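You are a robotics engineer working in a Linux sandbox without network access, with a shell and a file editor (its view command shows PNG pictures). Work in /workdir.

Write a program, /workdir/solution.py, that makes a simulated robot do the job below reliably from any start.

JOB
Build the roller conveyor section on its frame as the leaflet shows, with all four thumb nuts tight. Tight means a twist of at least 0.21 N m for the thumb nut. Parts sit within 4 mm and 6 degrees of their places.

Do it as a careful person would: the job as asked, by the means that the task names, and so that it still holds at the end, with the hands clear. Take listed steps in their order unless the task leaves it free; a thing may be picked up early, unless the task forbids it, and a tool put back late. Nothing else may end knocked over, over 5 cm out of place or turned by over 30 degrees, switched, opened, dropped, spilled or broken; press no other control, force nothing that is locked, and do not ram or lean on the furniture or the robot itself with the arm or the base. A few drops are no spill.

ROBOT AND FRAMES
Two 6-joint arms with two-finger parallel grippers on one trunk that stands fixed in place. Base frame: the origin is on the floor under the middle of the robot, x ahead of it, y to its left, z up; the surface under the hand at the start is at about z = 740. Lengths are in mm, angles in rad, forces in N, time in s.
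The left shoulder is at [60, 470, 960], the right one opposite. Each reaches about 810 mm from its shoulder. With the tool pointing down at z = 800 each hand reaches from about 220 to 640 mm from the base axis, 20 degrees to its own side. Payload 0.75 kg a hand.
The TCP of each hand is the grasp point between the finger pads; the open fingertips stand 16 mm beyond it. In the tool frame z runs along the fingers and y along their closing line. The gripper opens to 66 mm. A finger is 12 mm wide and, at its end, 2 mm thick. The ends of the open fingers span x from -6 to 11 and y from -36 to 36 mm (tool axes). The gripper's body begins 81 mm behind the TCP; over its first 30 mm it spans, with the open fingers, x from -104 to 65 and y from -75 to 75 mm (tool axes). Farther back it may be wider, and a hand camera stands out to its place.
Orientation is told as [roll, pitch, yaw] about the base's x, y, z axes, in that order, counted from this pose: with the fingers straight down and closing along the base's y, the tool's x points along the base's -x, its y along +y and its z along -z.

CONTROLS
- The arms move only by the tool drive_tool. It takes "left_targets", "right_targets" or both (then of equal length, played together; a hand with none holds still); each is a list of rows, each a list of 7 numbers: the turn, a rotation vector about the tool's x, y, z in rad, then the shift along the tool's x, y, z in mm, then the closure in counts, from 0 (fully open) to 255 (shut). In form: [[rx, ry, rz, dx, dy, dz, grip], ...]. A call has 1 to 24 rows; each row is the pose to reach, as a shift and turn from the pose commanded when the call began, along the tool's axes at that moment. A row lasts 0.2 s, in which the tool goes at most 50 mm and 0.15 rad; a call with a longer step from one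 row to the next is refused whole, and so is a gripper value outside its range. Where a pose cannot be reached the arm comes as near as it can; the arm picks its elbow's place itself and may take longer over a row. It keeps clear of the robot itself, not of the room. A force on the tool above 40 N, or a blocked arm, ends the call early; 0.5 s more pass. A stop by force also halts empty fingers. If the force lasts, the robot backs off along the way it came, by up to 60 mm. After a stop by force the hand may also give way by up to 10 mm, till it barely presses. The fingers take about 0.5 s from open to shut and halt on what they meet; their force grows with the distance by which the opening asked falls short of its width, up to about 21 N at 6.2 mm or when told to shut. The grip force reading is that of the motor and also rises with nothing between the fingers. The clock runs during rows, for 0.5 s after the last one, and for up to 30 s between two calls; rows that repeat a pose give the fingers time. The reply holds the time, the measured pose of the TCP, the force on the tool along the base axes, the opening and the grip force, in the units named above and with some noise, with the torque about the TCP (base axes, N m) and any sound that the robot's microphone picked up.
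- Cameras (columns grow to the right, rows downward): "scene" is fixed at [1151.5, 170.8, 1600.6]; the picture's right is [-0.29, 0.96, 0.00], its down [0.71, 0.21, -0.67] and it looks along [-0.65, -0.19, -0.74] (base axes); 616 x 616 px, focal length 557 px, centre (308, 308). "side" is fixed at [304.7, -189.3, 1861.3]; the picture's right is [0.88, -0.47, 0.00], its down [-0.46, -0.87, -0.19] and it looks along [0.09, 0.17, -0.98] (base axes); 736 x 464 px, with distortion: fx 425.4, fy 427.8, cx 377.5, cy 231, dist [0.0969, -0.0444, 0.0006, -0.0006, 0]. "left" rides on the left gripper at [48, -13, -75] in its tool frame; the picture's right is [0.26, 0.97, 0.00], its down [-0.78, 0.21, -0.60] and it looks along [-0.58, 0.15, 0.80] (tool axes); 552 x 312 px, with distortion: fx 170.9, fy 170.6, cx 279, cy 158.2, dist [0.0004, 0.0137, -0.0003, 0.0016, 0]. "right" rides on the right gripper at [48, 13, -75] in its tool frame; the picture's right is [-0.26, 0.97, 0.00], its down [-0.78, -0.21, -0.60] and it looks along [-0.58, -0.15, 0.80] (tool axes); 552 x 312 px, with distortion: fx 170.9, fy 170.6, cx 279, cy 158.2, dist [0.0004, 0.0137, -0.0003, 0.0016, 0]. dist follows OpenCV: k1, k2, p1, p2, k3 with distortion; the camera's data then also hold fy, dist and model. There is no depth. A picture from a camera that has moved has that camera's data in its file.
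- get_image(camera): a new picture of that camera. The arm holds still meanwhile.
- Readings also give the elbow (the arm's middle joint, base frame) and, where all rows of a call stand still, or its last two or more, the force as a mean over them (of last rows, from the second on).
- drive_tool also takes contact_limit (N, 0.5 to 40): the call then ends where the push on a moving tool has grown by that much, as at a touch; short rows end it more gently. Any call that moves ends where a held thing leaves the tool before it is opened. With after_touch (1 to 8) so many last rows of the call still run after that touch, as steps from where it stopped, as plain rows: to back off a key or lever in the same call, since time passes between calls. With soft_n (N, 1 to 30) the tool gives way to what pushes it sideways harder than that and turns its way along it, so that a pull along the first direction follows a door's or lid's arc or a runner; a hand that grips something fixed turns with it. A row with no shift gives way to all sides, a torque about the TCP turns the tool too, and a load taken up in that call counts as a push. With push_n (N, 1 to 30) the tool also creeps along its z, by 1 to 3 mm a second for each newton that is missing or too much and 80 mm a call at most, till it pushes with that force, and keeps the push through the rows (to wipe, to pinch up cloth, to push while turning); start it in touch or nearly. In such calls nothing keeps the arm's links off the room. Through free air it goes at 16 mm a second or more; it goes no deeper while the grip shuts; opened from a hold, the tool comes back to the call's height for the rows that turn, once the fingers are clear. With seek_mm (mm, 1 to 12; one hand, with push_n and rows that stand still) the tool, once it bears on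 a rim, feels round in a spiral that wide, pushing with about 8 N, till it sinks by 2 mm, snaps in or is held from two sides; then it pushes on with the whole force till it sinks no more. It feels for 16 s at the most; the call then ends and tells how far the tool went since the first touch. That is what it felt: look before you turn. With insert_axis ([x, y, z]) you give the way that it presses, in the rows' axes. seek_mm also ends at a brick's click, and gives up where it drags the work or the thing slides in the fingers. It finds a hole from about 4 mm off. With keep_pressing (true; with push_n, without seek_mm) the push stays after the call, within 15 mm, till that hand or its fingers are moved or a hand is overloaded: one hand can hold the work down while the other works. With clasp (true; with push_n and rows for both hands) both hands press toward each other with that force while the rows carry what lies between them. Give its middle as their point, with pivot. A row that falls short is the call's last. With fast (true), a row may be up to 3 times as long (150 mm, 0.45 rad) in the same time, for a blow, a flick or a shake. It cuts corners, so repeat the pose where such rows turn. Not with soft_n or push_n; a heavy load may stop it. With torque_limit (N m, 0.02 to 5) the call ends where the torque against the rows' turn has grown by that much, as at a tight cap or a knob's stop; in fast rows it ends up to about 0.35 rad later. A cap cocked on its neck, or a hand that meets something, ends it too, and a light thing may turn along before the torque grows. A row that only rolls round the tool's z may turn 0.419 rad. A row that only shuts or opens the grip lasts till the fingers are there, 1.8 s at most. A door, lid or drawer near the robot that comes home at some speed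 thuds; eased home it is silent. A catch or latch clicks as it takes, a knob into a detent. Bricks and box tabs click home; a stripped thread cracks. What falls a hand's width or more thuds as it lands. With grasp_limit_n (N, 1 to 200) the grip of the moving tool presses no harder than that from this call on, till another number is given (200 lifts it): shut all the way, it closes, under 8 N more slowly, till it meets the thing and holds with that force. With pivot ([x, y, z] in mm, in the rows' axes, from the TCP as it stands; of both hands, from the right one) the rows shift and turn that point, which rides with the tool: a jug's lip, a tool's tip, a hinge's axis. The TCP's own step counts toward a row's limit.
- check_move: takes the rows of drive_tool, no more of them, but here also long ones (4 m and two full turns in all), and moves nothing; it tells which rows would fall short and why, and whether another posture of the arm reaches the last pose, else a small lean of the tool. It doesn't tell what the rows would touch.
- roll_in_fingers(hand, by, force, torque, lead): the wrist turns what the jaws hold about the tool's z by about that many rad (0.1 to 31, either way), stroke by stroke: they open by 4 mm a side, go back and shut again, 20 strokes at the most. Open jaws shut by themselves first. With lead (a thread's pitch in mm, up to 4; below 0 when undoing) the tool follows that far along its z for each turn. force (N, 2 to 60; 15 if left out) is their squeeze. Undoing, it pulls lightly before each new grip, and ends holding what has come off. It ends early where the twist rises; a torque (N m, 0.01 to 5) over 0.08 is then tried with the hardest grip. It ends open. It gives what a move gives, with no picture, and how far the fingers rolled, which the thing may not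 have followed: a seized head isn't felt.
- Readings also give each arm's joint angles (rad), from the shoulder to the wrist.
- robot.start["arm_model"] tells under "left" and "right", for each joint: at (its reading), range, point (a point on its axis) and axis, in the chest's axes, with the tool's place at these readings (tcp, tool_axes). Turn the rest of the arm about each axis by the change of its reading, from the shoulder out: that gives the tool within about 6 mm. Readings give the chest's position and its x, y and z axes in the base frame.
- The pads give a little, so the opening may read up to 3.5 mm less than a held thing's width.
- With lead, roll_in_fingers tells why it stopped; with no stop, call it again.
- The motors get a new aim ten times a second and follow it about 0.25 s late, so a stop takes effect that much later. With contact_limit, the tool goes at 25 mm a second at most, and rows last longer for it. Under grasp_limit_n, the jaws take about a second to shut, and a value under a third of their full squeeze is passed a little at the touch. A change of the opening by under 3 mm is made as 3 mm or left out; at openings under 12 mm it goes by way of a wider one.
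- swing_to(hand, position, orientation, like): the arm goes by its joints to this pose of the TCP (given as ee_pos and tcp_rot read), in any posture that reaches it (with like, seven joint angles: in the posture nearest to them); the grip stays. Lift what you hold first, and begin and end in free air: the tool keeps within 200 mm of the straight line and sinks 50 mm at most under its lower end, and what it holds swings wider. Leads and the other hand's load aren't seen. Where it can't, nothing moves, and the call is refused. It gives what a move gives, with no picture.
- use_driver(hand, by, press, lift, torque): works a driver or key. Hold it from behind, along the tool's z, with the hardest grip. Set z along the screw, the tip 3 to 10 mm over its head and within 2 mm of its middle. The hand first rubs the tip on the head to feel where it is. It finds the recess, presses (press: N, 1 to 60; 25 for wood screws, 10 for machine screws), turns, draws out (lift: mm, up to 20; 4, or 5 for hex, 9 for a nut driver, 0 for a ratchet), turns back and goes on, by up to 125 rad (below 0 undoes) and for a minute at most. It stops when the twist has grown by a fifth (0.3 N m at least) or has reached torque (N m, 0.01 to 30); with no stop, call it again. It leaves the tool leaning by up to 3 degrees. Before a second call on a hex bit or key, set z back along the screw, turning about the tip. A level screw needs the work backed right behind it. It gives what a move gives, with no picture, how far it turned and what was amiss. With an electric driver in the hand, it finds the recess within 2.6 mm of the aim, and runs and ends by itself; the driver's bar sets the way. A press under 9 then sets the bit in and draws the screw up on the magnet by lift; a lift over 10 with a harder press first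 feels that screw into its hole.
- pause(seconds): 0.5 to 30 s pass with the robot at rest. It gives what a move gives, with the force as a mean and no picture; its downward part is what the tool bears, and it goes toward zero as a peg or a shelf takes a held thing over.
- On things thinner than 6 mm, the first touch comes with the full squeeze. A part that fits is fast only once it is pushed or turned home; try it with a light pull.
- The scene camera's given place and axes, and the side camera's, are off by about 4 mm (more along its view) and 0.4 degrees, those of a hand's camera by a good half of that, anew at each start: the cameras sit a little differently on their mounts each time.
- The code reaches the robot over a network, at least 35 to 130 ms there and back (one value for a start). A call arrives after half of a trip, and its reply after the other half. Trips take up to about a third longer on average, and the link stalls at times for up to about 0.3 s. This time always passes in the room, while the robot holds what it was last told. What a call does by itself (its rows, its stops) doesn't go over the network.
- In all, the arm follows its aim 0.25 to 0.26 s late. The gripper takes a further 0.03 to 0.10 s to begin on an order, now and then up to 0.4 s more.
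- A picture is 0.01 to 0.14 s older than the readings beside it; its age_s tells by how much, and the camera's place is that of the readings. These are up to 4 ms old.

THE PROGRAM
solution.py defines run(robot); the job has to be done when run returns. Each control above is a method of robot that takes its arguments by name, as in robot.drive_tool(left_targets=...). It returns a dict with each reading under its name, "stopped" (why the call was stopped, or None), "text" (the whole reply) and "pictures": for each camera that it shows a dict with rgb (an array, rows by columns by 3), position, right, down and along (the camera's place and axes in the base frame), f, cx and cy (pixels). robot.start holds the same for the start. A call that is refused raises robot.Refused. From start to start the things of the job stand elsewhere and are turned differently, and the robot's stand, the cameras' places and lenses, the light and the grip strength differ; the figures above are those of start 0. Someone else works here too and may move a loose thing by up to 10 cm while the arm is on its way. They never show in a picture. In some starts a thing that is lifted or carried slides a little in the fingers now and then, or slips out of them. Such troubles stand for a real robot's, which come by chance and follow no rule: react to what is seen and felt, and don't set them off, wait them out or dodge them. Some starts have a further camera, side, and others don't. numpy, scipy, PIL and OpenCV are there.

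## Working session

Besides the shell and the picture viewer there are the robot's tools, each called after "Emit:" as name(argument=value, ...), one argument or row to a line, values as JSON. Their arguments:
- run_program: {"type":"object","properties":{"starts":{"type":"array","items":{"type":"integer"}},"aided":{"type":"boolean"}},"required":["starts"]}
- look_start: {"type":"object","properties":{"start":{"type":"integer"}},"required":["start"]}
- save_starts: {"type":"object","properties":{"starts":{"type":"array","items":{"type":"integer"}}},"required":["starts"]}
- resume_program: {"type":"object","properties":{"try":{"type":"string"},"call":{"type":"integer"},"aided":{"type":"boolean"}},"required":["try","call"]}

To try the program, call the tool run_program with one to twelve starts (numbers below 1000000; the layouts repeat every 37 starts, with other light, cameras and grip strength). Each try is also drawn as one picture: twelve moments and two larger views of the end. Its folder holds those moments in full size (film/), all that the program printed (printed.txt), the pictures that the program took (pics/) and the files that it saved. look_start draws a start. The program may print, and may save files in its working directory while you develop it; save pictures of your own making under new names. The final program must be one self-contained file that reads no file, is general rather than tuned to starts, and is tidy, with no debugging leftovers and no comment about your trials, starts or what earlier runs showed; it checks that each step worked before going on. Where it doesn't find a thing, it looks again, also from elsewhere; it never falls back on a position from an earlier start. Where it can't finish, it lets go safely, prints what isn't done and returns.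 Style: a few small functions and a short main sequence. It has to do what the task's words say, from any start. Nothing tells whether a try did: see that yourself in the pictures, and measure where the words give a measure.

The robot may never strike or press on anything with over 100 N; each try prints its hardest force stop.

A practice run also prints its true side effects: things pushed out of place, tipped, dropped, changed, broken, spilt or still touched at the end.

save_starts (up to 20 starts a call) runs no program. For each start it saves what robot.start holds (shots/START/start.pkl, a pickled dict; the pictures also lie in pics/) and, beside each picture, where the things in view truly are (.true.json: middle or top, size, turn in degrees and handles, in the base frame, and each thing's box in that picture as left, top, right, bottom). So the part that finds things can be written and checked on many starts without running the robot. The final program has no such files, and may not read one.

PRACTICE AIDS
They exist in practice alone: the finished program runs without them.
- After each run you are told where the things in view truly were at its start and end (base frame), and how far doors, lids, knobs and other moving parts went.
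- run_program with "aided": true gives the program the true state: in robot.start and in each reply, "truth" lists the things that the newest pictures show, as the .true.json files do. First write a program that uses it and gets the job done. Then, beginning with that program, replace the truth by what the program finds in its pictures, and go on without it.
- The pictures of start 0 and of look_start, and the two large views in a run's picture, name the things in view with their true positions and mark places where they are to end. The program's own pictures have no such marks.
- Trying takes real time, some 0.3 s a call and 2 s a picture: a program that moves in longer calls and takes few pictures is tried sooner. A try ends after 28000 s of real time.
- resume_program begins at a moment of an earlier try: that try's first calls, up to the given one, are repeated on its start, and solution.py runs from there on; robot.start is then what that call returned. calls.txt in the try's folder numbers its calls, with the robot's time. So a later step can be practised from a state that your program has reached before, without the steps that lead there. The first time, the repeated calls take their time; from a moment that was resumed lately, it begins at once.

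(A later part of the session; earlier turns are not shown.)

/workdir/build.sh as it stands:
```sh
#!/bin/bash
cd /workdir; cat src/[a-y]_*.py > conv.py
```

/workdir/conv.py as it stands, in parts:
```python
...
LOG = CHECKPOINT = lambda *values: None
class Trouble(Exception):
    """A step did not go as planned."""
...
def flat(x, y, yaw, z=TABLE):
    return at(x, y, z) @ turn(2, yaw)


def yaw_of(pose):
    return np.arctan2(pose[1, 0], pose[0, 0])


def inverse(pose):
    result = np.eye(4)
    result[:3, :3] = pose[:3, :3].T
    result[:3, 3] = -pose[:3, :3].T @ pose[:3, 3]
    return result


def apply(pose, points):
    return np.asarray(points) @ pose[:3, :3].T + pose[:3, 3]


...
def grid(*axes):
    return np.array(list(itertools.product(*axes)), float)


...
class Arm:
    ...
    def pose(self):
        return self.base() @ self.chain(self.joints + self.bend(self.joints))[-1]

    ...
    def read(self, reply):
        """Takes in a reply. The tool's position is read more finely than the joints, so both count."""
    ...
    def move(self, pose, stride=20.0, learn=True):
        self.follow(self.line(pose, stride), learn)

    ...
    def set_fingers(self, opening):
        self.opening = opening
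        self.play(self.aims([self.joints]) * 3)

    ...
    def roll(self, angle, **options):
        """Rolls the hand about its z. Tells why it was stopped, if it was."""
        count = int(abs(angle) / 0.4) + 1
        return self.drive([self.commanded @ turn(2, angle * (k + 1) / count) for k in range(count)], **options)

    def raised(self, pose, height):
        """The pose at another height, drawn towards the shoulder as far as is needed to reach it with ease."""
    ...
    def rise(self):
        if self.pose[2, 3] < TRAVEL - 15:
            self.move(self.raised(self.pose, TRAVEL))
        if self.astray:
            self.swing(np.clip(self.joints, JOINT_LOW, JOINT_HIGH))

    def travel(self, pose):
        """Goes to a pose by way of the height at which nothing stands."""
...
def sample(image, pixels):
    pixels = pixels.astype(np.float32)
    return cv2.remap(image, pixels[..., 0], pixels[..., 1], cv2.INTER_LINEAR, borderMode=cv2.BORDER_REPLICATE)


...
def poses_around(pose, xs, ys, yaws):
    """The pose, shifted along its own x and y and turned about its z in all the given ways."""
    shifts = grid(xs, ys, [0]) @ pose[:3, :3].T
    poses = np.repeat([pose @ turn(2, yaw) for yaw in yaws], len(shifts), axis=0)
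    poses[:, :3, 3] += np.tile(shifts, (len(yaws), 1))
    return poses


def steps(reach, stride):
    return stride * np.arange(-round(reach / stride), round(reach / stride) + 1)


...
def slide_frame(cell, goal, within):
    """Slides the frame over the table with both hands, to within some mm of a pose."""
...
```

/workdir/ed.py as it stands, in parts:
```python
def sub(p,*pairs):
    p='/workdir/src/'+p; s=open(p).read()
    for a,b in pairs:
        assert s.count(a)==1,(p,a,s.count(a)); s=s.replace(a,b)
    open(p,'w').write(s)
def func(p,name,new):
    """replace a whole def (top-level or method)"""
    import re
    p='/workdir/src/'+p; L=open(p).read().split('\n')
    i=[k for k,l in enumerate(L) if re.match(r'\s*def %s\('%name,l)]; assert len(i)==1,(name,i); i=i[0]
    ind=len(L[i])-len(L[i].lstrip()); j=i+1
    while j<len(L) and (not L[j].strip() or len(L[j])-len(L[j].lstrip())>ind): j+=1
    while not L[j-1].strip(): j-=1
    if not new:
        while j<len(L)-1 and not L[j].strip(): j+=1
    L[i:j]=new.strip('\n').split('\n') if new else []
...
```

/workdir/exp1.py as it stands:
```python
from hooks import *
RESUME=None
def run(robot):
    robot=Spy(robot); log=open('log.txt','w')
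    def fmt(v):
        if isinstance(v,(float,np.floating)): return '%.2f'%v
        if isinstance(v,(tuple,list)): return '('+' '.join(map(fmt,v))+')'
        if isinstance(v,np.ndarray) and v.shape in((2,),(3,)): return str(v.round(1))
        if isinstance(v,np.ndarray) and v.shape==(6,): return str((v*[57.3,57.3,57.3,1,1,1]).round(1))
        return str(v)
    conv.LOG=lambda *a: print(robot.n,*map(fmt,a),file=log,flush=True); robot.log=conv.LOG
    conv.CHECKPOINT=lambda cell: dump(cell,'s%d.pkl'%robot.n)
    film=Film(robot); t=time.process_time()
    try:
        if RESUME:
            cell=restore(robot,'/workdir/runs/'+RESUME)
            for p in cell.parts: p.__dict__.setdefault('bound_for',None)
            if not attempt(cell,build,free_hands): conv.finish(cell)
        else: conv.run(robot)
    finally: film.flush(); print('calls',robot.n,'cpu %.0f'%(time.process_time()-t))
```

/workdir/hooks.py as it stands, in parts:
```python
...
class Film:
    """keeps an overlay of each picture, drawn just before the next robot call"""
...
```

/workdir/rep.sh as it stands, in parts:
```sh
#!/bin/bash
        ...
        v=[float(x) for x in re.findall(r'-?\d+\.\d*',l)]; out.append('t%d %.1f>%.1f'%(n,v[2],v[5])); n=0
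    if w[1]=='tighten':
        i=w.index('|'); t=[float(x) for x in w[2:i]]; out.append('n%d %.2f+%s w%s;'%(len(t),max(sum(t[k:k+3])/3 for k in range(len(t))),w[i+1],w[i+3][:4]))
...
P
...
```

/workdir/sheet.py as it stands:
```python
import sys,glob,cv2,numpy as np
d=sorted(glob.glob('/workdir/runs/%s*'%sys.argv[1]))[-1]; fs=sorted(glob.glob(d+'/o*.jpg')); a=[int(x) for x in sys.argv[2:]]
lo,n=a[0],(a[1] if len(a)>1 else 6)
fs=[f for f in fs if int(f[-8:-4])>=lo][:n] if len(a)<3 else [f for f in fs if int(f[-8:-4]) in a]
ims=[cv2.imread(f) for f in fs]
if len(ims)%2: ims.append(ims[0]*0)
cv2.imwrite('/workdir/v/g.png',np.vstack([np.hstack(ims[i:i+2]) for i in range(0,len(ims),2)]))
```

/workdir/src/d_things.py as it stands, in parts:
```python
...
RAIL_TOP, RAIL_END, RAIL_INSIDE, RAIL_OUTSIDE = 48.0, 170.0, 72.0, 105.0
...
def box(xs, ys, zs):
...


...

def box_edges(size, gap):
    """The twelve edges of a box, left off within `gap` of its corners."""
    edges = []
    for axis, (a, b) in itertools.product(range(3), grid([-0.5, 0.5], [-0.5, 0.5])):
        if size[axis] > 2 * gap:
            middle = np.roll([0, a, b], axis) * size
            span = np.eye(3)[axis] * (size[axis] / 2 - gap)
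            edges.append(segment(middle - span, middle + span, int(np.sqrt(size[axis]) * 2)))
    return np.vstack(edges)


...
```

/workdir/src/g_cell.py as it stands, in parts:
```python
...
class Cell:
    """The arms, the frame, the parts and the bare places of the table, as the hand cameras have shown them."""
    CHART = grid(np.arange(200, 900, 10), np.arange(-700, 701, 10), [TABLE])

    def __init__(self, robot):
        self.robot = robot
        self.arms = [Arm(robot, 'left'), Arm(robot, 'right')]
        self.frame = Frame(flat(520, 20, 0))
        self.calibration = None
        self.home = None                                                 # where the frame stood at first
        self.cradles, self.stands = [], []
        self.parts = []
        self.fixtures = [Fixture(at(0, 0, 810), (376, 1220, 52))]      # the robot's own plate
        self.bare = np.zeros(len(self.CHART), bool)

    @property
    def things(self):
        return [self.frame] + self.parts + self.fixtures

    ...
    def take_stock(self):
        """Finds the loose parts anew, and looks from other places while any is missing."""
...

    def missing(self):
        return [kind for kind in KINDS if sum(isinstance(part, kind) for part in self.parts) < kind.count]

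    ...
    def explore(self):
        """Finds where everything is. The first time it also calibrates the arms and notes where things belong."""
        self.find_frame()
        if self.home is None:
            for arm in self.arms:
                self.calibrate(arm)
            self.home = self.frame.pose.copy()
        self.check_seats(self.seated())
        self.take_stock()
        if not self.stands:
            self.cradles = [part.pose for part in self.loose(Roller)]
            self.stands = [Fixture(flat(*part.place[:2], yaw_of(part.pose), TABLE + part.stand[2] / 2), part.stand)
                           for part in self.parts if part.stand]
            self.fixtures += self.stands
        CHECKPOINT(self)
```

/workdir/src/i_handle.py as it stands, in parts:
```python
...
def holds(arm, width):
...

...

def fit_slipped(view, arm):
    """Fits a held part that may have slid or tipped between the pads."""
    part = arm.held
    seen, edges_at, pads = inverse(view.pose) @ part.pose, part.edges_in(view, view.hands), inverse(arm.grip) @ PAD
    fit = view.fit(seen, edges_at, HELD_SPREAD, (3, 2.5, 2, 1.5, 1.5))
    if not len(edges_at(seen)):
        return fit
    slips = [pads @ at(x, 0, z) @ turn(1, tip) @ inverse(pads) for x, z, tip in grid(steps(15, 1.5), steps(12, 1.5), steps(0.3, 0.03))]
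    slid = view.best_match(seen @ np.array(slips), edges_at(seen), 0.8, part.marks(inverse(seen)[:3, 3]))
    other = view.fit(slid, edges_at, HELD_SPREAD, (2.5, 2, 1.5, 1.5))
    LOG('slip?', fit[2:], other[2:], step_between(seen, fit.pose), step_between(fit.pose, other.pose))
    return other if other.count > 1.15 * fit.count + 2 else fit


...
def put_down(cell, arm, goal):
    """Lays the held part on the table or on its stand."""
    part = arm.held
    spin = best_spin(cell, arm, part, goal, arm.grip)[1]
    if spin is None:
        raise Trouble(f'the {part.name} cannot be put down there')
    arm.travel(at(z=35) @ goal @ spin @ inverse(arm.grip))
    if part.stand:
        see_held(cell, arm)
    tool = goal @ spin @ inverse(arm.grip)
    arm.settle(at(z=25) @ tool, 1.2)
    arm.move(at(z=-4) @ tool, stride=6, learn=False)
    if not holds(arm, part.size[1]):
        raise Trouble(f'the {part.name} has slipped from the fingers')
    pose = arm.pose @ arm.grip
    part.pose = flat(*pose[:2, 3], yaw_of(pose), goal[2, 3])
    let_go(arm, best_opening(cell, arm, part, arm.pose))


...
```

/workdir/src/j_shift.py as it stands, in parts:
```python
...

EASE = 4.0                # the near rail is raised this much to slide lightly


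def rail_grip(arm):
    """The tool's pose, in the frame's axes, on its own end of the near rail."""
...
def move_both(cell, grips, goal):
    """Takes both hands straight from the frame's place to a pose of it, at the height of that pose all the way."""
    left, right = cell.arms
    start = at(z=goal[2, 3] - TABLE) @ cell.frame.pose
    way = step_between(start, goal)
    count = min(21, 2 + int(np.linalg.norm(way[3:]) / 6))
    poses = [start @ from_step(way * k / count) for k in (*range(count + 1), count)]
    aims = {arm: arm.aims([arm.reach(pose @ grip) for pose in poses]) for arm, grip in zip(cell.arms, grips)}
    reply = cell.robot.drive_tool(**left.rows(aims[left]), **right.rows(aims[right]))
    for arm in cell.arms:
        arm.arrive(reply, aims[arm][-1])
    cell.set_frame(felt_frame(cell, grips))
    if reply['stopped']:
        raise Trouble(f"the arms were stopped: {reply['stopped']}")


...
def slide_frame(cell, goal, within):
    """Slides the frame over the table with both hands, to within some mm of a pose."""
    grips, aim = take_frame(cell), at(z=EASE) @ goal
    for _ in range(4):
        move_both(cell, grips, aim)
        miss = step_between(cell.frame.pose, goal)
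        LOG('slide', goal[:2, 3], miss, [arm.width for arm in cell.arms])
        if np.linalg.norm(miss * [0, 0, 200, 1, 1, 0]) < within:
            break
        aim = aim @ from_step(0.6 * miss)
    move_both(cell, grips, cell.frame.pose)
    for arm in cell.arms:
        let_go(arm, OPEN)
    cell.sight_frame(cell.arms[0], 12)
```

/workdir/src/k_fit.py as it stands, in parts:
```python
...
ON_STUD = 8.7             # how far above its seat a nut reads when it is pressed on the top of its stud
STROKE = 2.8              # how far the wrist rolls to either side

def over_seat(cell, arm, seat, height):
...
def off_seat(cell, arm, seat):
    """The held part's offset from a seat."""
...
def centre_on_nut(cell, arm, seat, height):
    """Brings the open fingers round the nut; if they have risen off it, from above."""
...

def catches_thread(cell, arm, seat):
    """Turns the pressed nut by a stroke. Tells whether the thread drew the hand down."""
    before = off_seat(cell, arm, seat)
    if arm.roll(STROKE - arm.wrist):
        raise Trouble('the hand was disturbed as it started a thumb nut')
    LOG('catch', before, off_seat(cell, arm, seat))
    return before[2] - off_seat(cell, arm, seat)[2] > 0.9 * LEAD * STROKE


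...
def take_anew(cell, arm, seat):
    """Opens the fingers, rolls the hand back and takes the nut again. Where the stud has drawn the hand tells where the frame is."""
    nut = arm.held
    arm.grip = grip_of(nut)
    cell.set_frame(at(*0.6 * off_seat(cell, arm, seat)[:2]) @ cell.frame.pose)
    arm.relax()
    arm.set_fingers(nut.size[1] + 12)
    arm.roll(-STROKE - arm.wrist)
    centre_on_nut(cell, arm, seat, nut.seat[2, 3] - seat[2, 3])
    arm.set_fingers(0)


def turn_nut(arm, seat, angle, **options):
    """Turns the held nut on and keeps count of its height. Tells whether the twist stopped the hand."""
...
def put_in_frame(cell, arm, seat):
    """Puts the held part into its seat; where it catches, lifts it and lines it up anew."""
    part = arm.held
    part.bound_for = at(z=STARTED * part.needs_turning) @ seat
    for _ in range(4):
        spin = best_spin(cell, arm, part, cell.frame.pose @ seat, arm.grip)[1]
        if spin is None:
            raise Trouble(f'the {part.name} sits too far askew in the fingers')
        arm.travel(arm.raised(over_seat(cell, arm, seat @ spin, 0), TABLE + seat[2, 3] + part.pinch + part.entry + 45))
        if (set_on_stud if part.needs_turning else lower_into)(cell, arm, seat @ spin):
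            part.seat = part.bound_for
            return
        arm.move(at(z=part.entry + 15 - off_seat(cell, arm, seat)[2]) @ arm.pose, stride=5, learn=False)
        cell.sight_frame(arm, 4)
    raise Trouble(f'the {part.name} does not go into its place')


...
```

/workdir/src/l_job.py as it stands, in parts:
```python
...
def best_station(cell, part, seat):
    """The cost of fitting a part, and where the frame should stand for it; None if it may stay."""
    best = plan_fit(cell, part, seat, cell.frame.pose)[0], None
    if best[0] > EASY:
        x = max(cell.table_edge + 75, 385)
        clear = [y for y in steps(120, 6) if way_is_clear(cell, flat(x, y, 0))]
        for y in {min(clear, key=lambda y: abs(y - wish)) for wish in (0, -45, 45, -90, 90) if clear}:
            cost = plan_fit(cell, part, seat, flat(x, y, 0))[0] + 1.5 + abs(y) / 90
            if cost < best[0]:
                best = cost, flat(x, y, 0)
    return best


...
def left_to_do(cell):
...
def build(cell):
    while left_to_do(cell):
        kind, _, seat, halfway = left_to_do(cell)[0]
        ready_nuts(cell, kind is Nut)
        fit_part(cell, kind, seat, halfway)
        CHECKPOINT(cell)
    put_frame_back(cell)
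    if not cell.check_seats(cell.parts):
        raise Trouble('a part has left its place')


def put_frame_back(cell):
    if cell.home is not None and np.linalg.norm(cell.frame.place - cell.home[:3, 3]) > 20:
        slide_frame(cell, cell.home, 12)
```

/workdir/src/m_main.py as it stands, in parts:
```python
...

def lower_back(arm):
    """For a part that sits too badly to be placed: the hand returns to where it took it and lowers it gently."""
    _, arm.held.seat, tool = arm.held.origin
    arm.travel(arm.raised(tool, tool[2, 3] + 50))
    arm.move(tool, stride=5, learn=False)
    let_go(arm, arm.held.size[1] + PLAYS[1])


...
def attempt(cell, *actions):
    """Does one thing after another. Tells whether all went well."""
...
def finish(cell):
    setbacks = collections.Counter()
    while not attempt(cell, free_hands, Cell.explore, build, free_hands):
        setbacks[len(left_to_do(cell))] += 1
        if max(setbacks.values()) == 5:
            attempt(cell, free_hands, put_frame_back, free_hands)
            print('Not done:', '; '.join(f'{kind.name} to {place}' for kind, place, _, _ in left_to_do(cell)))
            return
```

View /workdir/v/g.png

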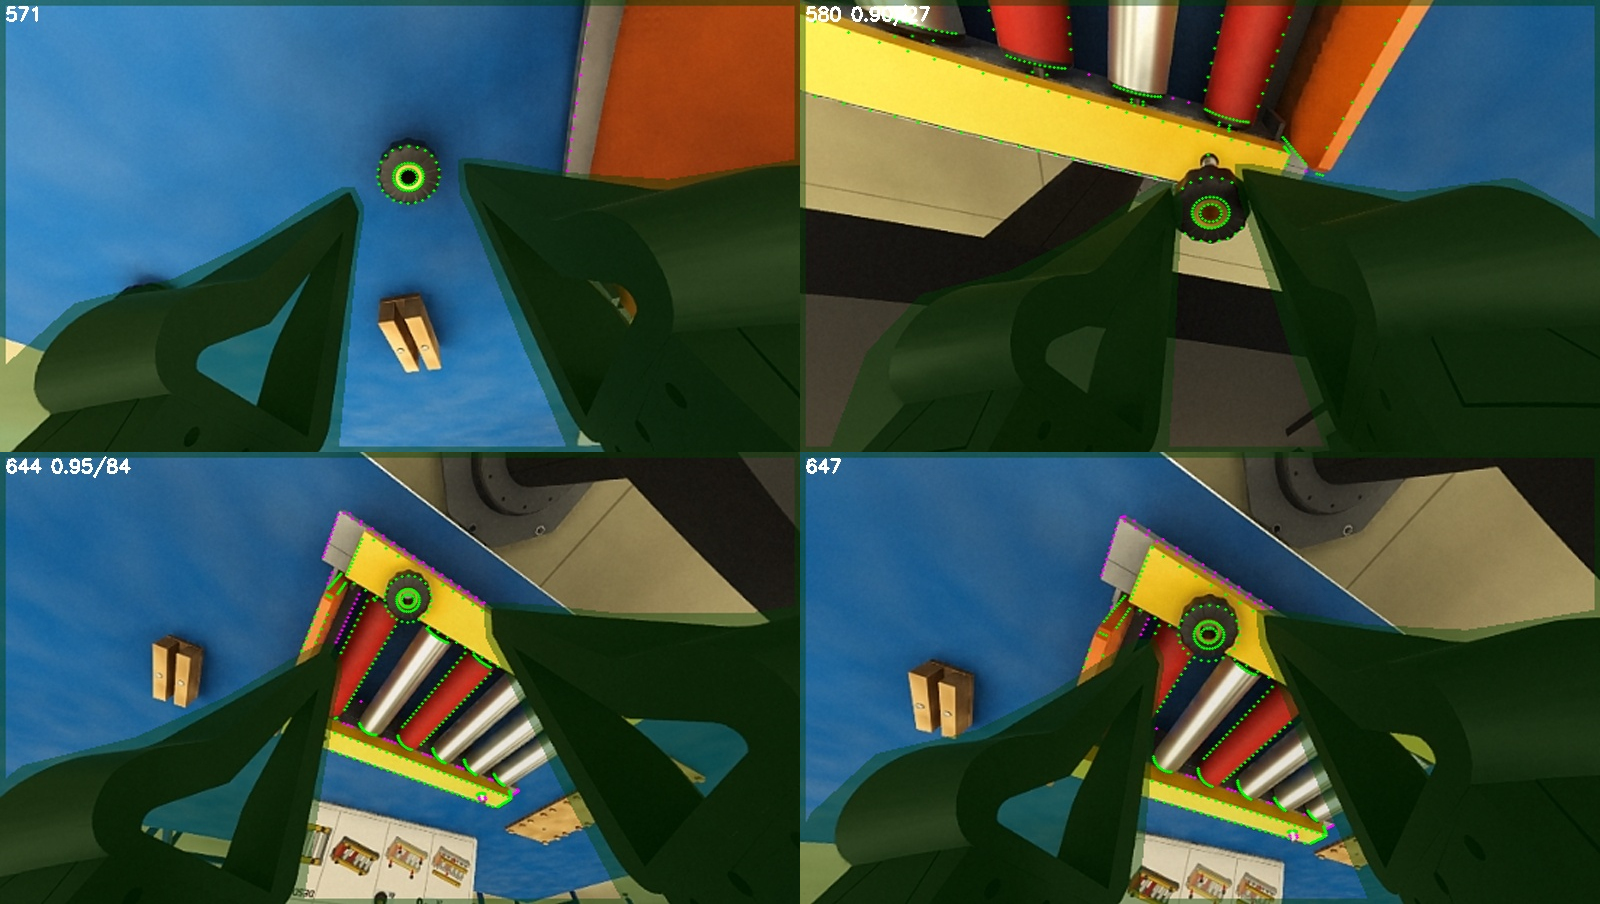

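```bash
cd /workdir; grep -n -E '^(571|580|644|647|693)\b' runs/049_start63/calls.txt | head; sed -n '569,573p' runs/049_start63/calls.txt | cut -c1-100; python3 - <<'E'
import glob,cv2,numpy as np
d='/workdir/runs/049_start63/pics/'
def crop(f,c,r=32):
    im=cv2.imread(d+f); x,y=c; return cv2.resize(im[y-r:y+r,x-r:x+r],(384,384),interpolation=cv2.INTER_CUBIC)
fs=sorted(glob.glob(d+'*right.png'))
cv2.imwrite('/workdir/v/g.png',np.hstack([crop('600_right.png',(281,120)),crop('620_right.png',(283,145)),crop('700_right.png',(281,100)),crop('703_right.png',(283,125))]))
E
```

```text
571:571 939.9 s get_image
580:580 955.8 s get_image
644:644 1063.8 s get_image
647:647 1066.8 s get_image
693:693 1145.6 s get_image
569 938.8 s drive_tool
570 939.8 s drive_tool
571 939.9 s get_image
572 941.6 s drive_tool
573 942.8 s drive_tool
```

View /workdir/v/g.png

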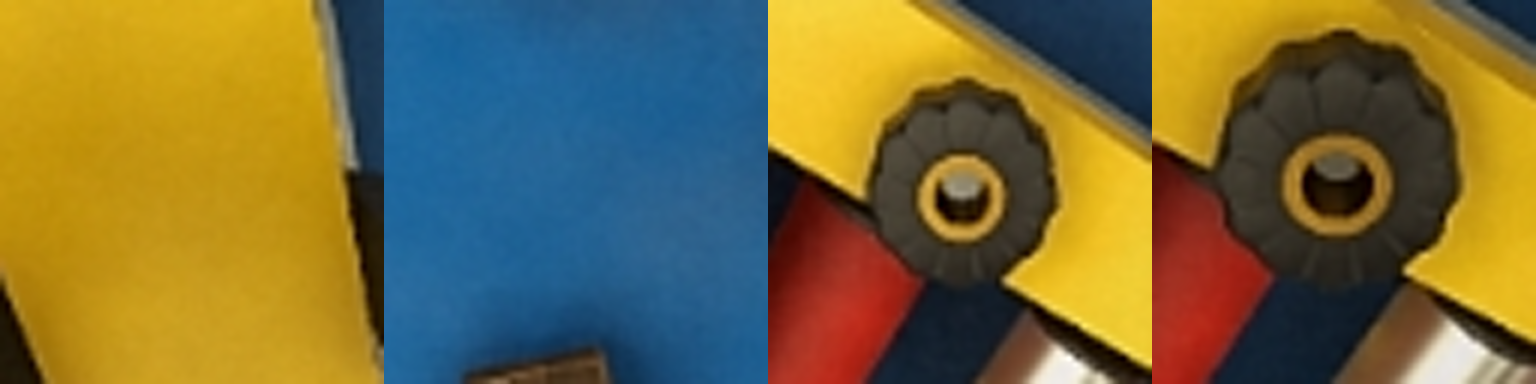

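```bash
cd /workdir; python3 - <<'E'
from ed import *
sub('d_things.py',("def box_edges(size, gap):",'''class Leaflet(Thing):
    """The card that leans back on its easel. Its origin is the middle of its lower edge, and x points behind it."""
    half_width, slope = 210.0, 0.58
    boxes = np.array([box([0.58 * z, 193], [-210, 210], [z, z + 26.5]) for z in np.arange(0, 265, 26.5)])

    def front(self, height):
        """The least x that it reaches at a height."""
        return apply(self.pose, grid([self.slope * (height - TABLE)], [-self.half_width, self.half_width], [0]))[:, 0].min()


def box_edges(size, gap):'''))
sub('g_cell.py',("CHART = grid(np.arange(200, 900, 10), np.arange(-700, 701, 10), [TABLE])","CHART = grid(np.arange(205, 1000, 10), np.arange(-700, 701, 10), [TABLE])"),
("        self.calibration = None\n","        self.leaflet = Leaflet(flat(900, 0, 0))\n        self.calibration = None\n"),
("        self.bare = np.zeros(len(self.CHART), bool)\n","        self.bare = np.zeros(len(self.CHART), bool)\n        self.ease = 4.0                                                  # how far the near rail is raised to slide lightly\n"),
("return [self.frame] + self.parts + self.fixtures","return [self.frame, self.leaflet] + self.parts + self.fixtures"),
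("    def missing(self):",'''    def find_leaflet(self):
        """It stands beyond the frame where no table top has shown, with bare table before and beside it."""
        poses = poses_around(self.home @ at(190), steps(100, 10), steps(250, 10), steps(0.4, 0.04))
        chart = self.bare.reshape(-1, 141).astype(np.float32)

        def bare_share(points):
            cells = (points @ poses[:, :3, :3].transpose(0, 2, 1) + poses[:, None, :3, 3] - self.CHART[0]) / 10
            return sample(chart, cells[..., 1::-1]).mean(1)

        under = grid([8, 25, 45], steps(200, 20), [0])
        around = np.vstack([grid([-10], steps(220, 20), [0]), grid([0, 15, 30, 45], [-222, 222], [0])])
        self.leaflet.pose = poses[(bare_share(around) - 3 * bare_share(under)).argmax()]
        LOG('leaflet', (self.leaflet.pose @ at(96.5))[:2, 3], np.degrees(yaw_of(self.leaflet.pose)), self.table_edge)

    def missing(self):'''),
("        self.take_stock()\n","        self.take_stock()\n        self.find_leaflet()\n"))
sub('i_handle.py',("def fit_slipped(view, arm):",'''def carry(cell, arm, pose):
    """Takes the held part to a pose. Where it could swing into the leaflet, it goes round nearer the robot."""
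    limit = cell.leaflet.front(TRAVEL - 45) - max(arm.held.size[0] / 2 + abs(arm.grip[0, 3]), 60) - 20
    arm.rise()
    for end in (arm.pose, arm.raised(pose, TRAVEL)):
        if end[0, 3] > limit:
            LOG('round', end[:2, 3], limit)
            arm.move(at(limit - end[0, 3]) @ end)
    arm.travel(pose)


def fit_slipped(view, arm):'''),
("    arm.travel(at(z=35) @ goal @ spin @ inverse(arm.grip))","    carry(cell, arm, at(z=35) @ goal @ spin @ inverse(arm.grip))"))
sub('k_fit.py',("        arm.travel(arm.raised(over_seat(cell, arm, seat @ spin, 0), TABLE","        carry(cell, arm, arm.raised(over_seat(cell, arm, seat @ spin, 0), TABLE"),
("    centre_on_nut(cell, arm, seat, nut.seat[2, 3] - seat[2, 3])\n    arm.set_fingers(0)\n","    centre_on_nut(cell, arm, seat, nut.seat[2, 3] - seat[2, 3])\n    arm.set_fingers(0)\n    if not holds(arm, nut.size[1]):\n        raise Trouble('a thumb nut does not sit straight on its stud')\n"))
func('k_fit.py','catches_thread','''def withstands_pull(arm):
    """Tries to raise the hand a little, and comes back. Tells whether it was held down."""
    low, high = arm.pose, at(z=PULL) @ arm.pose
    arm.move(high, stride=2, learn=False)
    shortfall = high[2, 3] - arm.pose[2, 3]
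    LOG('pull', shortfall, (arm.pose - high)[:2, 3])
    arm.move(low, stride=2, learn=False)
    return shortfall > 2.5


def catches_thread(cell, arm, seat):
    """Turns the pressed nut by a stroke. Tells whether the thread holds it."""
    before = off_seat(cell, arm, seat)
    if arm.roll(STROKE - arm.wrist):
        raise Trouble('the hand was disturbed as it started a thumb nut')
    LOG('catch', before, off_seat(cell, arm, seat))
    return withstands_pull(arm)
''')
sub('k_fit.py',("STROKE = 2.8 ","PULL = 8.0                # how far the hand is told to rise to try a started nut\nSTROKE = 2.8 "))
sub('j_shift.py',("EASE = 4.0                # the near rail is raised this much to slide lightly\n\n\n",""),
("at(z=EASE) @ goal","at(z=cell.ease) @ goal"),
("    if reply['stopped']:\n","    if reply['stopped']:\n        cell.ease = min(cell.ease + 4 * ('force' in reply['stopped']), 12)\n"))
sub('l_job.py',("x = max(cell.table_edge + 75, 385)","x = max(cell.table_edge + RAIL_INSIDE + 10, 385)"))
sub('m_main.py',("def lower_back(arm):","def lower_back(cell, arm):"),("    arm.travel(arm.raised(tool, tool[2, 3] + 50))","    carry(cell, arm, arm.raised(tool, tool[2, 3] + 50))"),("lower_back(arm)\n","lower_back(cell, arm)\n"),
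("""            attempt(cell, free_hands, put_frame_back, free_hands)
            print('Not done:', '; '.join(f'{kind.name} to {place}' for kind, place, _, _ in left_to_do(cell)))
""","""            attempt(cell, free_hands, put_frame_back)
            attempt(cell, free_hands)
            undone = [f'{kind.name} to {place}' for kind, place, _, _ in left_to_do(cell)]
            print('Not done:', '; '.join(undone + ['frame to where it stood'] * frame_is_away(cell)))
"""))
func('l_job.py','put_frame_back','')if 0 else None
import re
s=open('/workdir/src/m_main.py').read()+open('/workdir/src/l_job.py').read()
print([f for f in('l_job.py','m_main.py') if 'def put_frame_back' in open('/workdir/src/'+f).read()])
E
grep -n -B1 -A4 'def put_frame_back' src/*.py
```

```text
['l_job.py']
src/l_job.py-127-
src/l_job.py:128:def put_frame_back(cell):
src/l_job.py-129-    if cell.home is not None and np.linalg.norm(cell.frame.place - cell.home[:3, 3]) > 20:
src/l_job.py-130-        slide_frame(cell, cell.home, 12)
```

```bash
cd /workdir; python3 - <<'E'
from ed import *
func('l_job.py','put_frame_back','''def frame_is_away(cell):
    return cell.home is not None and bool(np.linalg.norm(cell.frame.place - cell.home[:3, 3]) > 20)


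def put_frame_back(cell):
    if frame_is_away(cell):
        slide_frame(cell, cell.home, 12)
''')
s=open('exp1.py').read()
s=s.replace("    film=Film(robot)","""    if FREE:
        og=conv.gauge_nut
        def gauge(cell,arm,seat,aim):
            r=og(cell,arm,seat,aim); conv.LOG('free'); conv.withstands_pull(arm); return r
        conv.gauge_nut=gauge
    film=Film(robot)""").replace("RESUME=None","RESUME=None; FREE=True")
open('exp1.py','w').write(s)
s=open('rep.sh').read()
s=s.replace("    if w[1]=='tighten':","    if w[1]=='pull': out.append('p'+w[2][:-1])\n    if w[1]=='leaflet' and not out: out.append(' '.join(w[1:]))\n    if w[1]=='round': out.append('round')\n    if w[1]=='tighten':")
open('rep.sh','w').write(s)
E
./build.sh; cat dry.py | head -30
```

```text
import sys,pickle,time,conv,numpy as np
from dev import truth,load
from conv import *
class R: pass
def dry(s):
    r=R(); r.start=load(s); cell=Cell(r); T=truth(s); out=[]
    for t in T:
        c=t['centre']
        if t['name']=='conveyor frame': cell.frame.pose=flat(c[0],c[1],np.radians(t['yaw']+90))
        for k in KINDS:
            if k.name==t['name']: cell.parts.append(k(flat(c[0],c[1],np.radians(t['yaw']+(90 if k in(SteelRoller,BrakeRoller,EndStop) else 0)),TABLE+k.rest)))
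    assert len(cell.parts)==13,[p.name for p in cell.parts]
    cell.home=cell.frame.pose.copy(); f=cell.home[:3,3]
    cell.cradles=[p.pose for p in cell.loose(Roller)]
    cell.stands=[Fixture(flat(*p.place[:2],yaw_of(p.pose),TABLE+p.stand[2]/2),p.stand) for p in cell.parts if p.stand]; cell.fixtures+=cell.stands
    C=cell.CHART; cell.bare=(C[:,0]>f[0]-250)&(abs(C[:,1]-f[1])<600)&(C[:,0]<f[0]+160)&(np.min([t.distance(C+[0,0,8]) for t in cell.things],0)>3)&~((abs(C[:,0]-f[0])<110)&(abs(C[:,1]-f[1])<175))
    def log(tag,*a):
        if tag=='FIT': out.append('%s%s:%s'%(a[0][0] if a[0][:2]!='gu' else 'G',a[2][0].upper(),a[3]))
        if tag=='move': out.append('(%s%s %.0f)'%(a[0][0],a[3][0].upper(),a[4]))
    def pick(cell,arm,part,grip): arm.held=part; part.seat=None
    def put_down(cell,arm,goal): arm.held.pose=goal; arm.held=None
    def put(cell,arm,seat): arm.held.seat=seat; arm.held=None; cell.set_frame(cell.frame.pose)
    def slide(cell,goal):
        ok=all(a.solve(p@rail_grip(a)) is not None for a in cell.arms for p in(goal,cell.frame.pose))
        out.append('[%d,%d%s]'%(goal[0,3],goal[1,3],'' if ok else ' !!!')); cell.set_frame(goal)
    conv.LOG,conv.pick,conv.put_down,conv.put_in_frame,conv.slide_frame=log,pick,put_down,put,slide
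    for a in cell.arms: a.rise=a.park=int
    t=time.time()
    try: build(cell)
    except Trouble as e: out.append('TROUBLE %s'%e)
```

Emit:
run_program(
  starts=[63,64,66,67],
  aided=true,
)

```text
start 63: the program ran to its end; ended at 1587 s after 965 calls; force stops 0; side effects: none; picture: runs/050_start63/film.png
truly, at the start (base frame, mm): steel roller middle [343.0, 295.0, 761.0], turned 0.0 degrees; steel roller middle [451.0, 295.0, 761.0], turned 180.0 degrees; steel roller middle [499.0, 295.0, 761.0], turned 0.0 degrees; brake roller middle [395.0, 295.0, 761.0], turned 0.0 degrees; steel roller middle [603.0, 295.0, 761.0], turned 0.0 degrees; brake roller middle [551.0, 295.0, 761.0], turned 0.0 degrees; end stop middle [520.0, -365.0, 789.0], turned -90.0 degrees; guide bar middle [560.0, -476.0, 748.0], turned -11.0 degrees; guide bar middle [450.0, -264.0, 748.0], turned 154.0 degrees; thumb nut middle [321.0, 124.0, 748.0], turned -61.0 degrees; thumb nut middle [271.0, -21.0, 748.0], turned 36.0 degrees; thumb nut middle [341.0, 23.0, 748.0], turned -26.0 degrees; thumb nut middle [345.0, -77.0, 748.0], turned 158.0 degrees; conveyor frame middle [500.0, 0.0, 777.0], turned -90.0 degrees
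truly, at the end (base frame, mm): steel roller middle [493.0, 35.0, 780.0], turned 90.0 degrees; steel roller middle [492.0, 85.0, 780.0], turned -90.0 degrees; steel roller middle [490.0, -65.0, 780.0], turned -90.0 degrees; brake roller middle [491.0, -115.0, 780.0], turned 90.0 degrees; steel roller middle [493.0, 135.0, 780.0], turned 90.0 degrees; brake roller middle [492.0, -15.0, 780.0], turned 90.0 degrees; end stop middle [493.0, -152.0, 791.0], turned -90.0 degrees; guide bar middle [582.0, 1.0, 796.0], turned -90.0 degrees; guide bar middle [403.0, 1.0, 796.0], turned 90.0 degrees; thumb nut middle [403.0, 110.0, 812.0], turned 77.0 degrees; thumb nut middle [581.0, -110.0, 812.0], turned 163.0 degrees; thumb nut middle [581.0, 110.0, 812.0], turned 115.0 degrees; thumb nut middle [403.0, -110.0, 812.0], turned -62.0 degrees
calls 965 cpu 50

start 64: the program ran to its end; ended at 1653 s after 1004 calls; force stops 0; side effects: none; picture: runs/050_start64/film.png
truly, at the start (base frame, mm): steel roller middle [443.0, 345.0, 761.0], turned 0.0 degrees; steel roller middle [551.0, 345.0, 761.0], turned 180.0 degrees; steel roller middle [599.0, 345.0, 761.0], turned 0.0 degrees; brake roller middle [495.0, 345.0, 761.0], turned 0.0 degrees; steel roller middle [703.0, 345.0, 761.0], turned 0.0 degrees; brake roller middle [651.0, 345.0, 761.0], turned 0.0 degrees; end stop middle [620.0, -315.0, 789.0], turned -90.0 degrees; guide bar middle [610.0, -235.0, 748.0], turned 175.0 degrees; guide bar middle [577.0, -396.0, 748.0], turned 176.0 degrees; thumb nut middle [437.0, 221.0, 748.0], turned 100.0 degrees; thumb nut middle [400.0, -183.0, 748.0], turned 146.0 degrees; thumb nut middle [445.0, -19.0, 748.0], turned 105.0 degrees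; thumb nut middle [420.0, -103.0, 748.0], turned -177.0 degrees; conveyor frame middle [600.0, 50.0, 777.0], turned -90.0 degrees
truly, at the end (base frame, mm): steel roller middle [592.0, 86.0, 780.0], turned 90.0 degrees; steel roller middle [591.0, 136.0, 780.0], turned -90.0 degrees; steel roller middle [591.0, -14.0, 780.0], turned 90.0 degrees; brake roller middle [589.0, -64.0, 780.0], turned -90.0 degrees; steel roller middle [590.0, 186.0, 780.0], turned -90.0 degrees; brake roller middle [590.0, 35.0, 780.0], turned 90.0 degrees; end stop middle [591.0, -101.0, 791.0], turned -90.0 degrees; guide bar middle [502.0, 52.0, 796.0], turned 90.0 degrees; guide bar middle [680.0, 51.0, 796.0], turned 90.0 degrees; thumb nut middle [502.0, 161.0, 812.0], turned -145.0 degrees; thumb nut middle [501.0, -59.0, 812.0], turned -74.0 degrees; thumb nut middle [680.0, 160.0, 812.0], turned -153.0 degrees; thumb nut middle [679.0, -60.0, 812.0], turned -56.0 degrees
calls 1004 cpu 53

start 66: the program ran to its end; ended at 1794 s after 1037 calls; force stops 0; side effects: none; picture: runs/050_start66/film.png
truly, at the start (base frame, mm): steel roller middle [293.0, 395.0, 761.0], turned 0.0 degrees; steel roller middle [401.0, 395.0, 761.0], turned 180.0 degrees; steel roller middle [449.0, 395.0, 761.0], turned 0.0 degrees; brake roller middle [345.0, 395.0, 761.0], turned 0.0 degrees; steel roller middle [553.0, 395.0, 761.0], turned 0.0 degrees; brake roller middle [501.0, 395.0, 761.0], turned 0.0 degrees; end stop middle [470.0, -265.0, 789.0], turned -90.0 degrees; guide bar middle [429.0, -111.0, 748.0], turned -2.0 degrees; guide bar middle [555.0, -182.0, 748.0], turned -174.0 degrees; thumb nut middle [239.0, 127.0, 748.0], turned -167.0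 degrees; thumb nut middle [241.0, 278.0, 748.0], turned -145.0 degrees; thumb nut middle [232.0, 208.0, 748.0], turned 70.0 degrees; thumb nut middle [296.0, 119.0, 748.0], turned 18.0 degrees; conveyor frame middle [450.0, 100.0, 777.0], turned -90.0 degrees; conveyor leaflet middle [735.0, 93.0, 873.0], turned -101.0 degrees
truly, at the end (base frame, mm): steel roller middle [448.0, 226.0, 780.0], turned 89.0 degrees; steel roller middle [446.0, 126.0, 780.0], turned -91.0 degrees; steel roller middle [442.0, 26.0, 780.0], turned 89.0 degrees; brake roller middle [442.0, 76.0, 780.0], turned 88.0 degrees; steel roller middle [447.0, 176.0, 780.0], turned 89.0 degrees; brake roller middle [439.0, -24.0, 780.0], turned 89.0 degrees; end stop middle [438.0, -61.0, 791.0], turned -91.0 degrees; guide bar middle [355.0, 94.0, 796.0], turned 89.0 degrees; guide bar middle [533.0, 90.0, 796.0], turned -92.0 degrees; thumb nut middle [529.0, -20.0, 812.0], turned 29.0 degrees; thumb nut middle [357.0, 204.0, 812.0], turned -56.0 degrees; thumb nut middle [535.0, 200.0, 812.0], turned 142.0 degrees; thumb nut middle [352.0, -16.0, 812.0], turned 82.0 degrees
Setback: the thumb nut is not where it was
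Setback: the thumb nut is not where it was
Setback: the thumb nut is not where it was
Setback: the thumb nut is not where it was
calls 1037 cpu 113

start 67: the program ran to its end; ended at 2121 s after 1305 calls; force stops 0; side effects: none; picture: runs/050_start67/film.png
truly, at the start (base frame, mm): steel roller middle [393.0, 245.0, 761.0], turned 0.0 degrees; steel roller middle [501.0, 245.0, 761.0], turned 180.0 degrees; steel roller middle [549.0, 245.0, 761.0], turned 0.0 degrees; brake roller middle [445.0, 245.0, 761.0], turned 0.0 degrees; steel roller middle [653.0, 245.0, 761.0], turned 0.0 degrees; brake roller middle [601.0, 245.0, 761.0], turned 0.0 degrees; end stop middle [570.0, -415.0, 789.0], turned -90.0 degrees; guide bar middle [540.0, -265.0, 748.0], turned 3.0 degrees; guide bar middle [582.0, -347.0, 748.0], turned -9.0 degrees; thumb nut middle [372.0, 97.0, 748.0], turned -21.0 degrees; thumb nut middle [326.0, -136.0, 748.0], turned 81.0 degrees; thumb nut middle [363.0, -72.0, 748.0], turned 35.0 degrees; thumb nut middle [349.0, -218.0, 748.0], turned 1.0 degrees; conveyor frame middle [550.0, -50.0, 777.0], turned -90.0 degrees
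truly, at the end (base frame, mm): steel roller middle [541.0, -14.0, 780.0], turned 90.0 degrees; steel roller middle [540.0, 36.0, 780.0], turned -90.0 degrees; steel roller middle [544.0, -114.0, 780.0], turned -90.0 degrees; brake roller middle [541.0, -164.0, 780.0], turned 90.0 degrees; steel roller middle [539.0, 85.0, 780.0], turned 91.0 degrees; brake roller middle [542.0, -64.0, 780.0], turned 91.0 degrees; end stop middle [543.0, -201.0, 791.0], turned -90.0 degrees; guide bar middle [453.0, -50.0, 796.0], turned -89.0 degrees; guide bar middle [631.0, -47.0, 796.0], turned -89.0 degrees; thumb nut middle [451.0, 60.0, 812.0], turned 97.0 degrees; thumb nut middle [632.0, -158.0, 812.0], turned -143.0 degrees; thumb nut middle [629.0, 62.0, 812.0], turned -95.0 degrees; thumb nut middle [454.0, -160.0, 812.0], turned -40.0 degrees
Setback: the thumb nut has been moved
Setback: the right arm was stopped: stopped in row 5 (right hand): the held thing left the tool; the commanded pose is now the measured one
Setback: the arms were stopped: stopped in row 10 (right hand): the held thing left the tool; the commanded pose is now the measured one
Setback: a thumb nut does not sit straight on its stud
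calls 1305 cpu 106
```

```bash
cd /workdir; ./rep.sh 050
```

```text
== 050_start63 calls 965 cpu 50
   leaflet [803.8 22.2] 4.95 250.00 p-0.4 p-1.9 t6 5.6>3.4 p5.9 n12 0.35+0.00 w28.5; p-0.5 p-0.1 t3 6.7>5.1 p7.2 n13 0.35+0.02 w28.5; p-1.0 p-0.4 t3 5.8>3.9 p7.2 n15 0.35+0.04 w28.5; p-1.0 p-0.6 t4 6.2>5.0 p7.1 n12 0.34+0.02 w28.5;
== 050_start64 calls 1004 cpu 53
   leaflet [872.4 116.6] -4.20 350.00 p-2.0 p-1.3 t4 5.5>3.9 p7.1 n12 0.36+0.00 w28.0; p-4.8 p-1.3 t3 6.1>5.0 p7.9 n12 0.35+0.04 w28.0; p-0.7 p0.3 t3 6.1>5.0 p7.4 n12 0.35+0.02 w28.0; p-3.4 p-0.9 t4 6.1>4.8 p6.4 n12 0.35+0.00 w28.1;
== 050_start66 calls 1037 cpu 113
88 TROUBLE the thumb nut is not where it was
162 TROUBLE the thumb nut is not where it was
193 TROUBLE the thumb nut is not where it was
224 TROUBLE the thumb nut is not where it was
548 unsettled right [ 0.9  0.3  0.5 -0.6 -7.3  7. ] [54.8 41.  93.5 -0.8  0.6  1.5] 0.00
569 seek [ 0.5 -1.8 -1.8]
   leaflet [736.5 98. ] -10.95 200.00 round p-1.7 p-0.9 t3 5.7>4.1 p5.4 n11 0.37+0.04 w28.2; p-3.1 p-2.8 t3 6.0>4.9 p7.9 n15 0.34+0.04 w28.2; p-0.4 p-0.5 t4 5.7>4.3 p6.1 n12 0.35+0.03 w28.2; p0.4 p0.5 t5 6.6>3.8 p7.6 n18 0.30+0.01 w28.2;
== 050_start67 calls 1305 cpu 106
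69 TROUBLE the thumb nut has been moved
512 STOP drive_tool stopped in row 5 (right hand): the held thing left the tool; the commanded pose is now the
512 TROUBLE the right arm was stopped: stopped in row 5 (right hand): the held thing left the tool; the commanded pose i
584 seek [ 1.1  1.1 12.1]
624 STOP drive_tool stopped in row 10 (right hand): the held thing left the tool; the commanded pose is now th
624 TROUBLE the arms were stopped: stopped in row 10 (right hand): the held thing left the tool; the commanded pose is n
1165 TROUBLE a thumb nut does not sit straight on its stud
   leaflet [841.7 68.8] -18.33 300.00 p-1.1 p-0.7 t3 5.9>2.3 p5.7 n39 0.38+0.01 w28.7; p-0.0 p-1.1 t3 5.8>3.5 p7.7 n18 0.29+0.01 w27.7; p0.5 p0.9 t6 6.1>3.0 p6.8 n17 0.31+0.02 w27.7; p0.5 p-0.6 t3 6.3>4.9 p6.3 n6 0.36+0.00 w28.4;
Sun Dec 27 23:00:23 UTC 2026
```

```bash
cd /workdir; awk '$1<=300' runs/050_start66/log.txt | grep -v -e seated | cut -c1-130 | head -40; python3 sheet.py 050_start66 88 162 193 224; awk '$1>=536 && $1<=552' runs/050_start66/forces.txt | cut -c1-140;  awk '$1>=500 && $1<=575' runs/050_start66/log.txt | grep -v -e seated | cut -c1-130
```

```text
61 leaflet [736.5  98. ] -10.95 200.00
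61 move thumb nut [240.7 282.  748.5] [435.  540.  748.5] left 2.08
65 sight thumb nut 0.68 [ 0.  -0.   0.   1.4 -1.5 -0. ]
69 still thumb nut 0.53 [ 0.   0.   0.   0.2  0.3 -0. ]
83 move thumb nut [233.  211.6 748.5] [405.  630.  748.5] left 2.73
88 sight thumb nut 0.36 [ 0.  -0.   0.   0.5 -1.  -0.1]
88 TROUBLE the thumb nut is not where it was
114 leaflet [736.5  98. ] -10.95 200.00
114 move thumb nut [234.1 211.7 748.5] [405.  630.  748.5] left 2.74
118 sight thumb nut 0.69 [-0.   0.   0.   0.  -0.3 -0. ]
123 still thumb nut 0.58 [-0.   0.   0.   0.4 -0.1 -0.1]
134 move thumb nut [298.6 122.8 748.5] [ 425.  -360.   748.5] right 4.39
139 sight thumb nut 0.78 [ 0.  -0.  -0.  -0.3 -0.2  0. ]
143 still thumb nut 0.65 [-0.   0.   0.  -0.4 -0.5 -0.1]
156 move thumb nut [241.  130.9 748.5] [255.    0.  748.5] left 1.99
162 sight thumb nut 0.30 [-0.   0.  -0.  -0.5  0.   0. ]
162 TROUBLE the thumb nut is not where it was
188 leaflet [736.5  98. ] -10.95 200.00
188 move thumb nut [241.3 130.8 748.5] [255.    0.  748.5] left 1.99
193 sight thumb nut 0.34 [-0.   0.   0.  -1.2 -0.1 -0. ]
193 TROUBLE the thumb nut is not where it was
219 leaflet [736.5  98. ] -10.95 200.00
219 move thumb nut [241.1 129.4 748.5] [255.    0.  748.5] left 1.99
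224 sight thumb nut 0.28 [ 0.  -0.   0.  -0.1  1.6 -0. ]
224 TROUBLE the thumb nut is not where it was
250 leaflet [736.5  98. ] -10.95 200.00
250 move thumb nut [241.  130.1 748.5] [255.    0.  748.5] left 1.99
255 sight thumb nut 0.47 [-0.  -0.   0.  -1.4  0.4 -0. ]
259 still thumb nut 0.57 [ 0.  -0.   0.   0.2  0.1 -0.1]
273 move thumb nut [255.5  -1.3 748.5] [ 435.  -450.   748.5] right 0.96
278 sight thumb nut 0.74 [ 0.   0.   0.  -1.5  0.  -0. ]
281 still thumb nut 0.58 [-0.   0.  -0.   0.2  0.   0. ]
297 FIT steel roller [  0. -65.] left 1.6 0.00 [3.5 0.  6. ]
536 drive r 2 p [ 417. -110.  787.] F [ 4.  4. -2.] M [ 0.2 -0.   0.2] w 42.0 q [ 0.97  0.65  1.68 -0.81  0.68  1.51]
537 drive r 2 p [ 418. -107.  790.] F [-3. -6. -2.] M [ 0.2 -0.1  0.2] w 42.0 q [ 0.97  0.65  1.67 -0.8   0.69  1.5 ]
539 drive r 5 p [ 428. -101.  768.] F [-14. -12.  13.] M [ 0.5 -0.2  0.4] w 42.0 q [ 0.96  0.71  1.63 -0.83  0.64  1.51]
540 drive r 2 p [ 429. -101.  768.] F [-13. -10.  13.] M [ 0.9 -0.2  0.8] w 42.0 q [ 0.96  0.71  1.63 -0.83  0.64  1.51]
541 drive r 2 p [ 429. -101.  769.] F [-9.  0. 12.] M [ 0.5 -0.2  0.5] w 42.0 q [ 0.96  0.71  1.63 -0.84  0.64  1.51]
542 drive r 2 p [ 429. -101.  768.] F [-4.  7. 15.] M [0.8 0.1 0.4] w 42.0 q [ 0.96  0.71  1.63 -0.84  0.64  1.52]
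543 drive r 2 p [ 429. -100.  768.] F [-16.  -9.  15.] M [ 1.  -0.5  0.9] w 42.0 q [ 0.96  0.72  1.63 -0.84  0.64  1.51]
544 drive r 2 p [ 429. -101.  768.] F [-9.  2. 15.] M [ 1.3 -0.2  1. ] w 42.0 q [ 0.96  0.72  1.63 -0.84  0.64  1.52]
545 drive r 2 p [ 429. -101.  768.] F [-16.  -9.  16.] M [ 1.2 -0.3  1. ] w 42.0 q [ 0.96  0.72  1.63 -0.84  0.64  1.52]
546 drive r 2 p [ 429. -101.  768.] F [-13.  -3.  18.] M [ 0.8 -0.3  0.6] w 42.0 q [ 0.96  0.72  1.63 -0.84  0.64  1.52]
547 drive r 2 p [ 429. -101.  768.] F [-15.  -3.  20.] M [ 1.2 -0.2  0.9] w 42.0 q [ 0.96  0.72  1.63 -0.84  0.64  1.52]
548 drive r 2 p [ 429. -101.  768.] F [-13.   1.  20.] M [ 1.1 -0.2  0.7] w 42.0 q [ 0.96  0.72  1.63 -0.84  0.64  1.52]
549 drive r 3 p [ 428. -101.  768.] F [-3.  1.  4.] M [ 0.9 -0.1  0.7] w 29.5 q [ 0.96  0.72  1.63 -0.84  0.64  1.52]
550 drive r 6 p [ 431. -105.  807.] F [ 2.  5. -8.] M [-0.3 -0.  -0.1] w 29.5 q [ 0.95  0.63  1.63 -0.76  0.71  1.43]
551 drive r 7 p [ 432. -108.  916.] F [ 2. -1. -9.] M [ 0.2 -0.2  0.2] w 29.5 q [ 0.95  0.44  1.54 -0.6   0.94  1.2 ]
552 drive r 21 p [362.  90. 891.] F [-13. -18.  -3.] M [ 0.2 -0.2 -0.1] w 29.5 q [ 1.    0.85  0.86  0.26  1.07 -0.73]
504 still end stop 0.78 [ 0.   0.   0.2 -0.9 -0.1 -0.1]
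514 slip? (0.91 74) (0.91 74) [-0.1  0.1 -0.   1.3 -0.3 -0.8] [-0.1 -0.1  0.1  0.  -0.1 -0.2]
514 held True (0.86 25) [ 0.2  0.2  0.1  1.3 -0.2 -0.7] [0.1 0.4 0.2 0.5 0.2 0.6]
517 line [-0.2  0.5 49.1] 0.83
518 lower 33.00 [-0.6 -1.2 29.9]
519 lower 23.50 [-1.6 -0.2 18.8]
520 lower 14.00 [ 0.6 -1.1 11.7]
521 lower 4.50 [-0.4 -0.9  1. ]
522 lower -5.00 [ 0.1  0.6 -1.3]
529 FIT guide bar [-89.   0.] right 17.4 30.00 [ 5.5  0.  11.5]
533 sight guide bar 0.98 [-0.  -0.   0.  -0.1  0.2  0.2]
538 still guide bar 1.00 [ 0.  -0.   0.1  0.8 -0.2 -0.3]
539 TRUTH end stop [452. -51. 791.] -90.00 2
548 unsettled right [ 0.9  0.3  0.5 -0.6 -7.3  7. ] [54.8 41.  93.5 -0.8  0.6  1.5] 0.00
557 slip? (0.97 99) (0.97 99) [-0.3  0.6 -0.4  0.3  0.   1.5] [ 0.  0. -0. -0.  0.  0.]
557 held True (0.97 59) [-0.3  0.2 -0.4 -0.1 -0.3 -0.1] [0.6 0.1 0.1 0.5 0.1 0.2]
566 line [-1.3 -0.7 32.4] 0.96
567 lower 18.00 [ 3.  -2.3 14.5]
568 lower 6.50 [ 3.4 -1.6 14.3]
569 STOP drive_tool stopped in row 2 (right hand): it sank and bears again, or is held from two sides; the com
569 seek [ 0.5 -1.8 -1.8]
```

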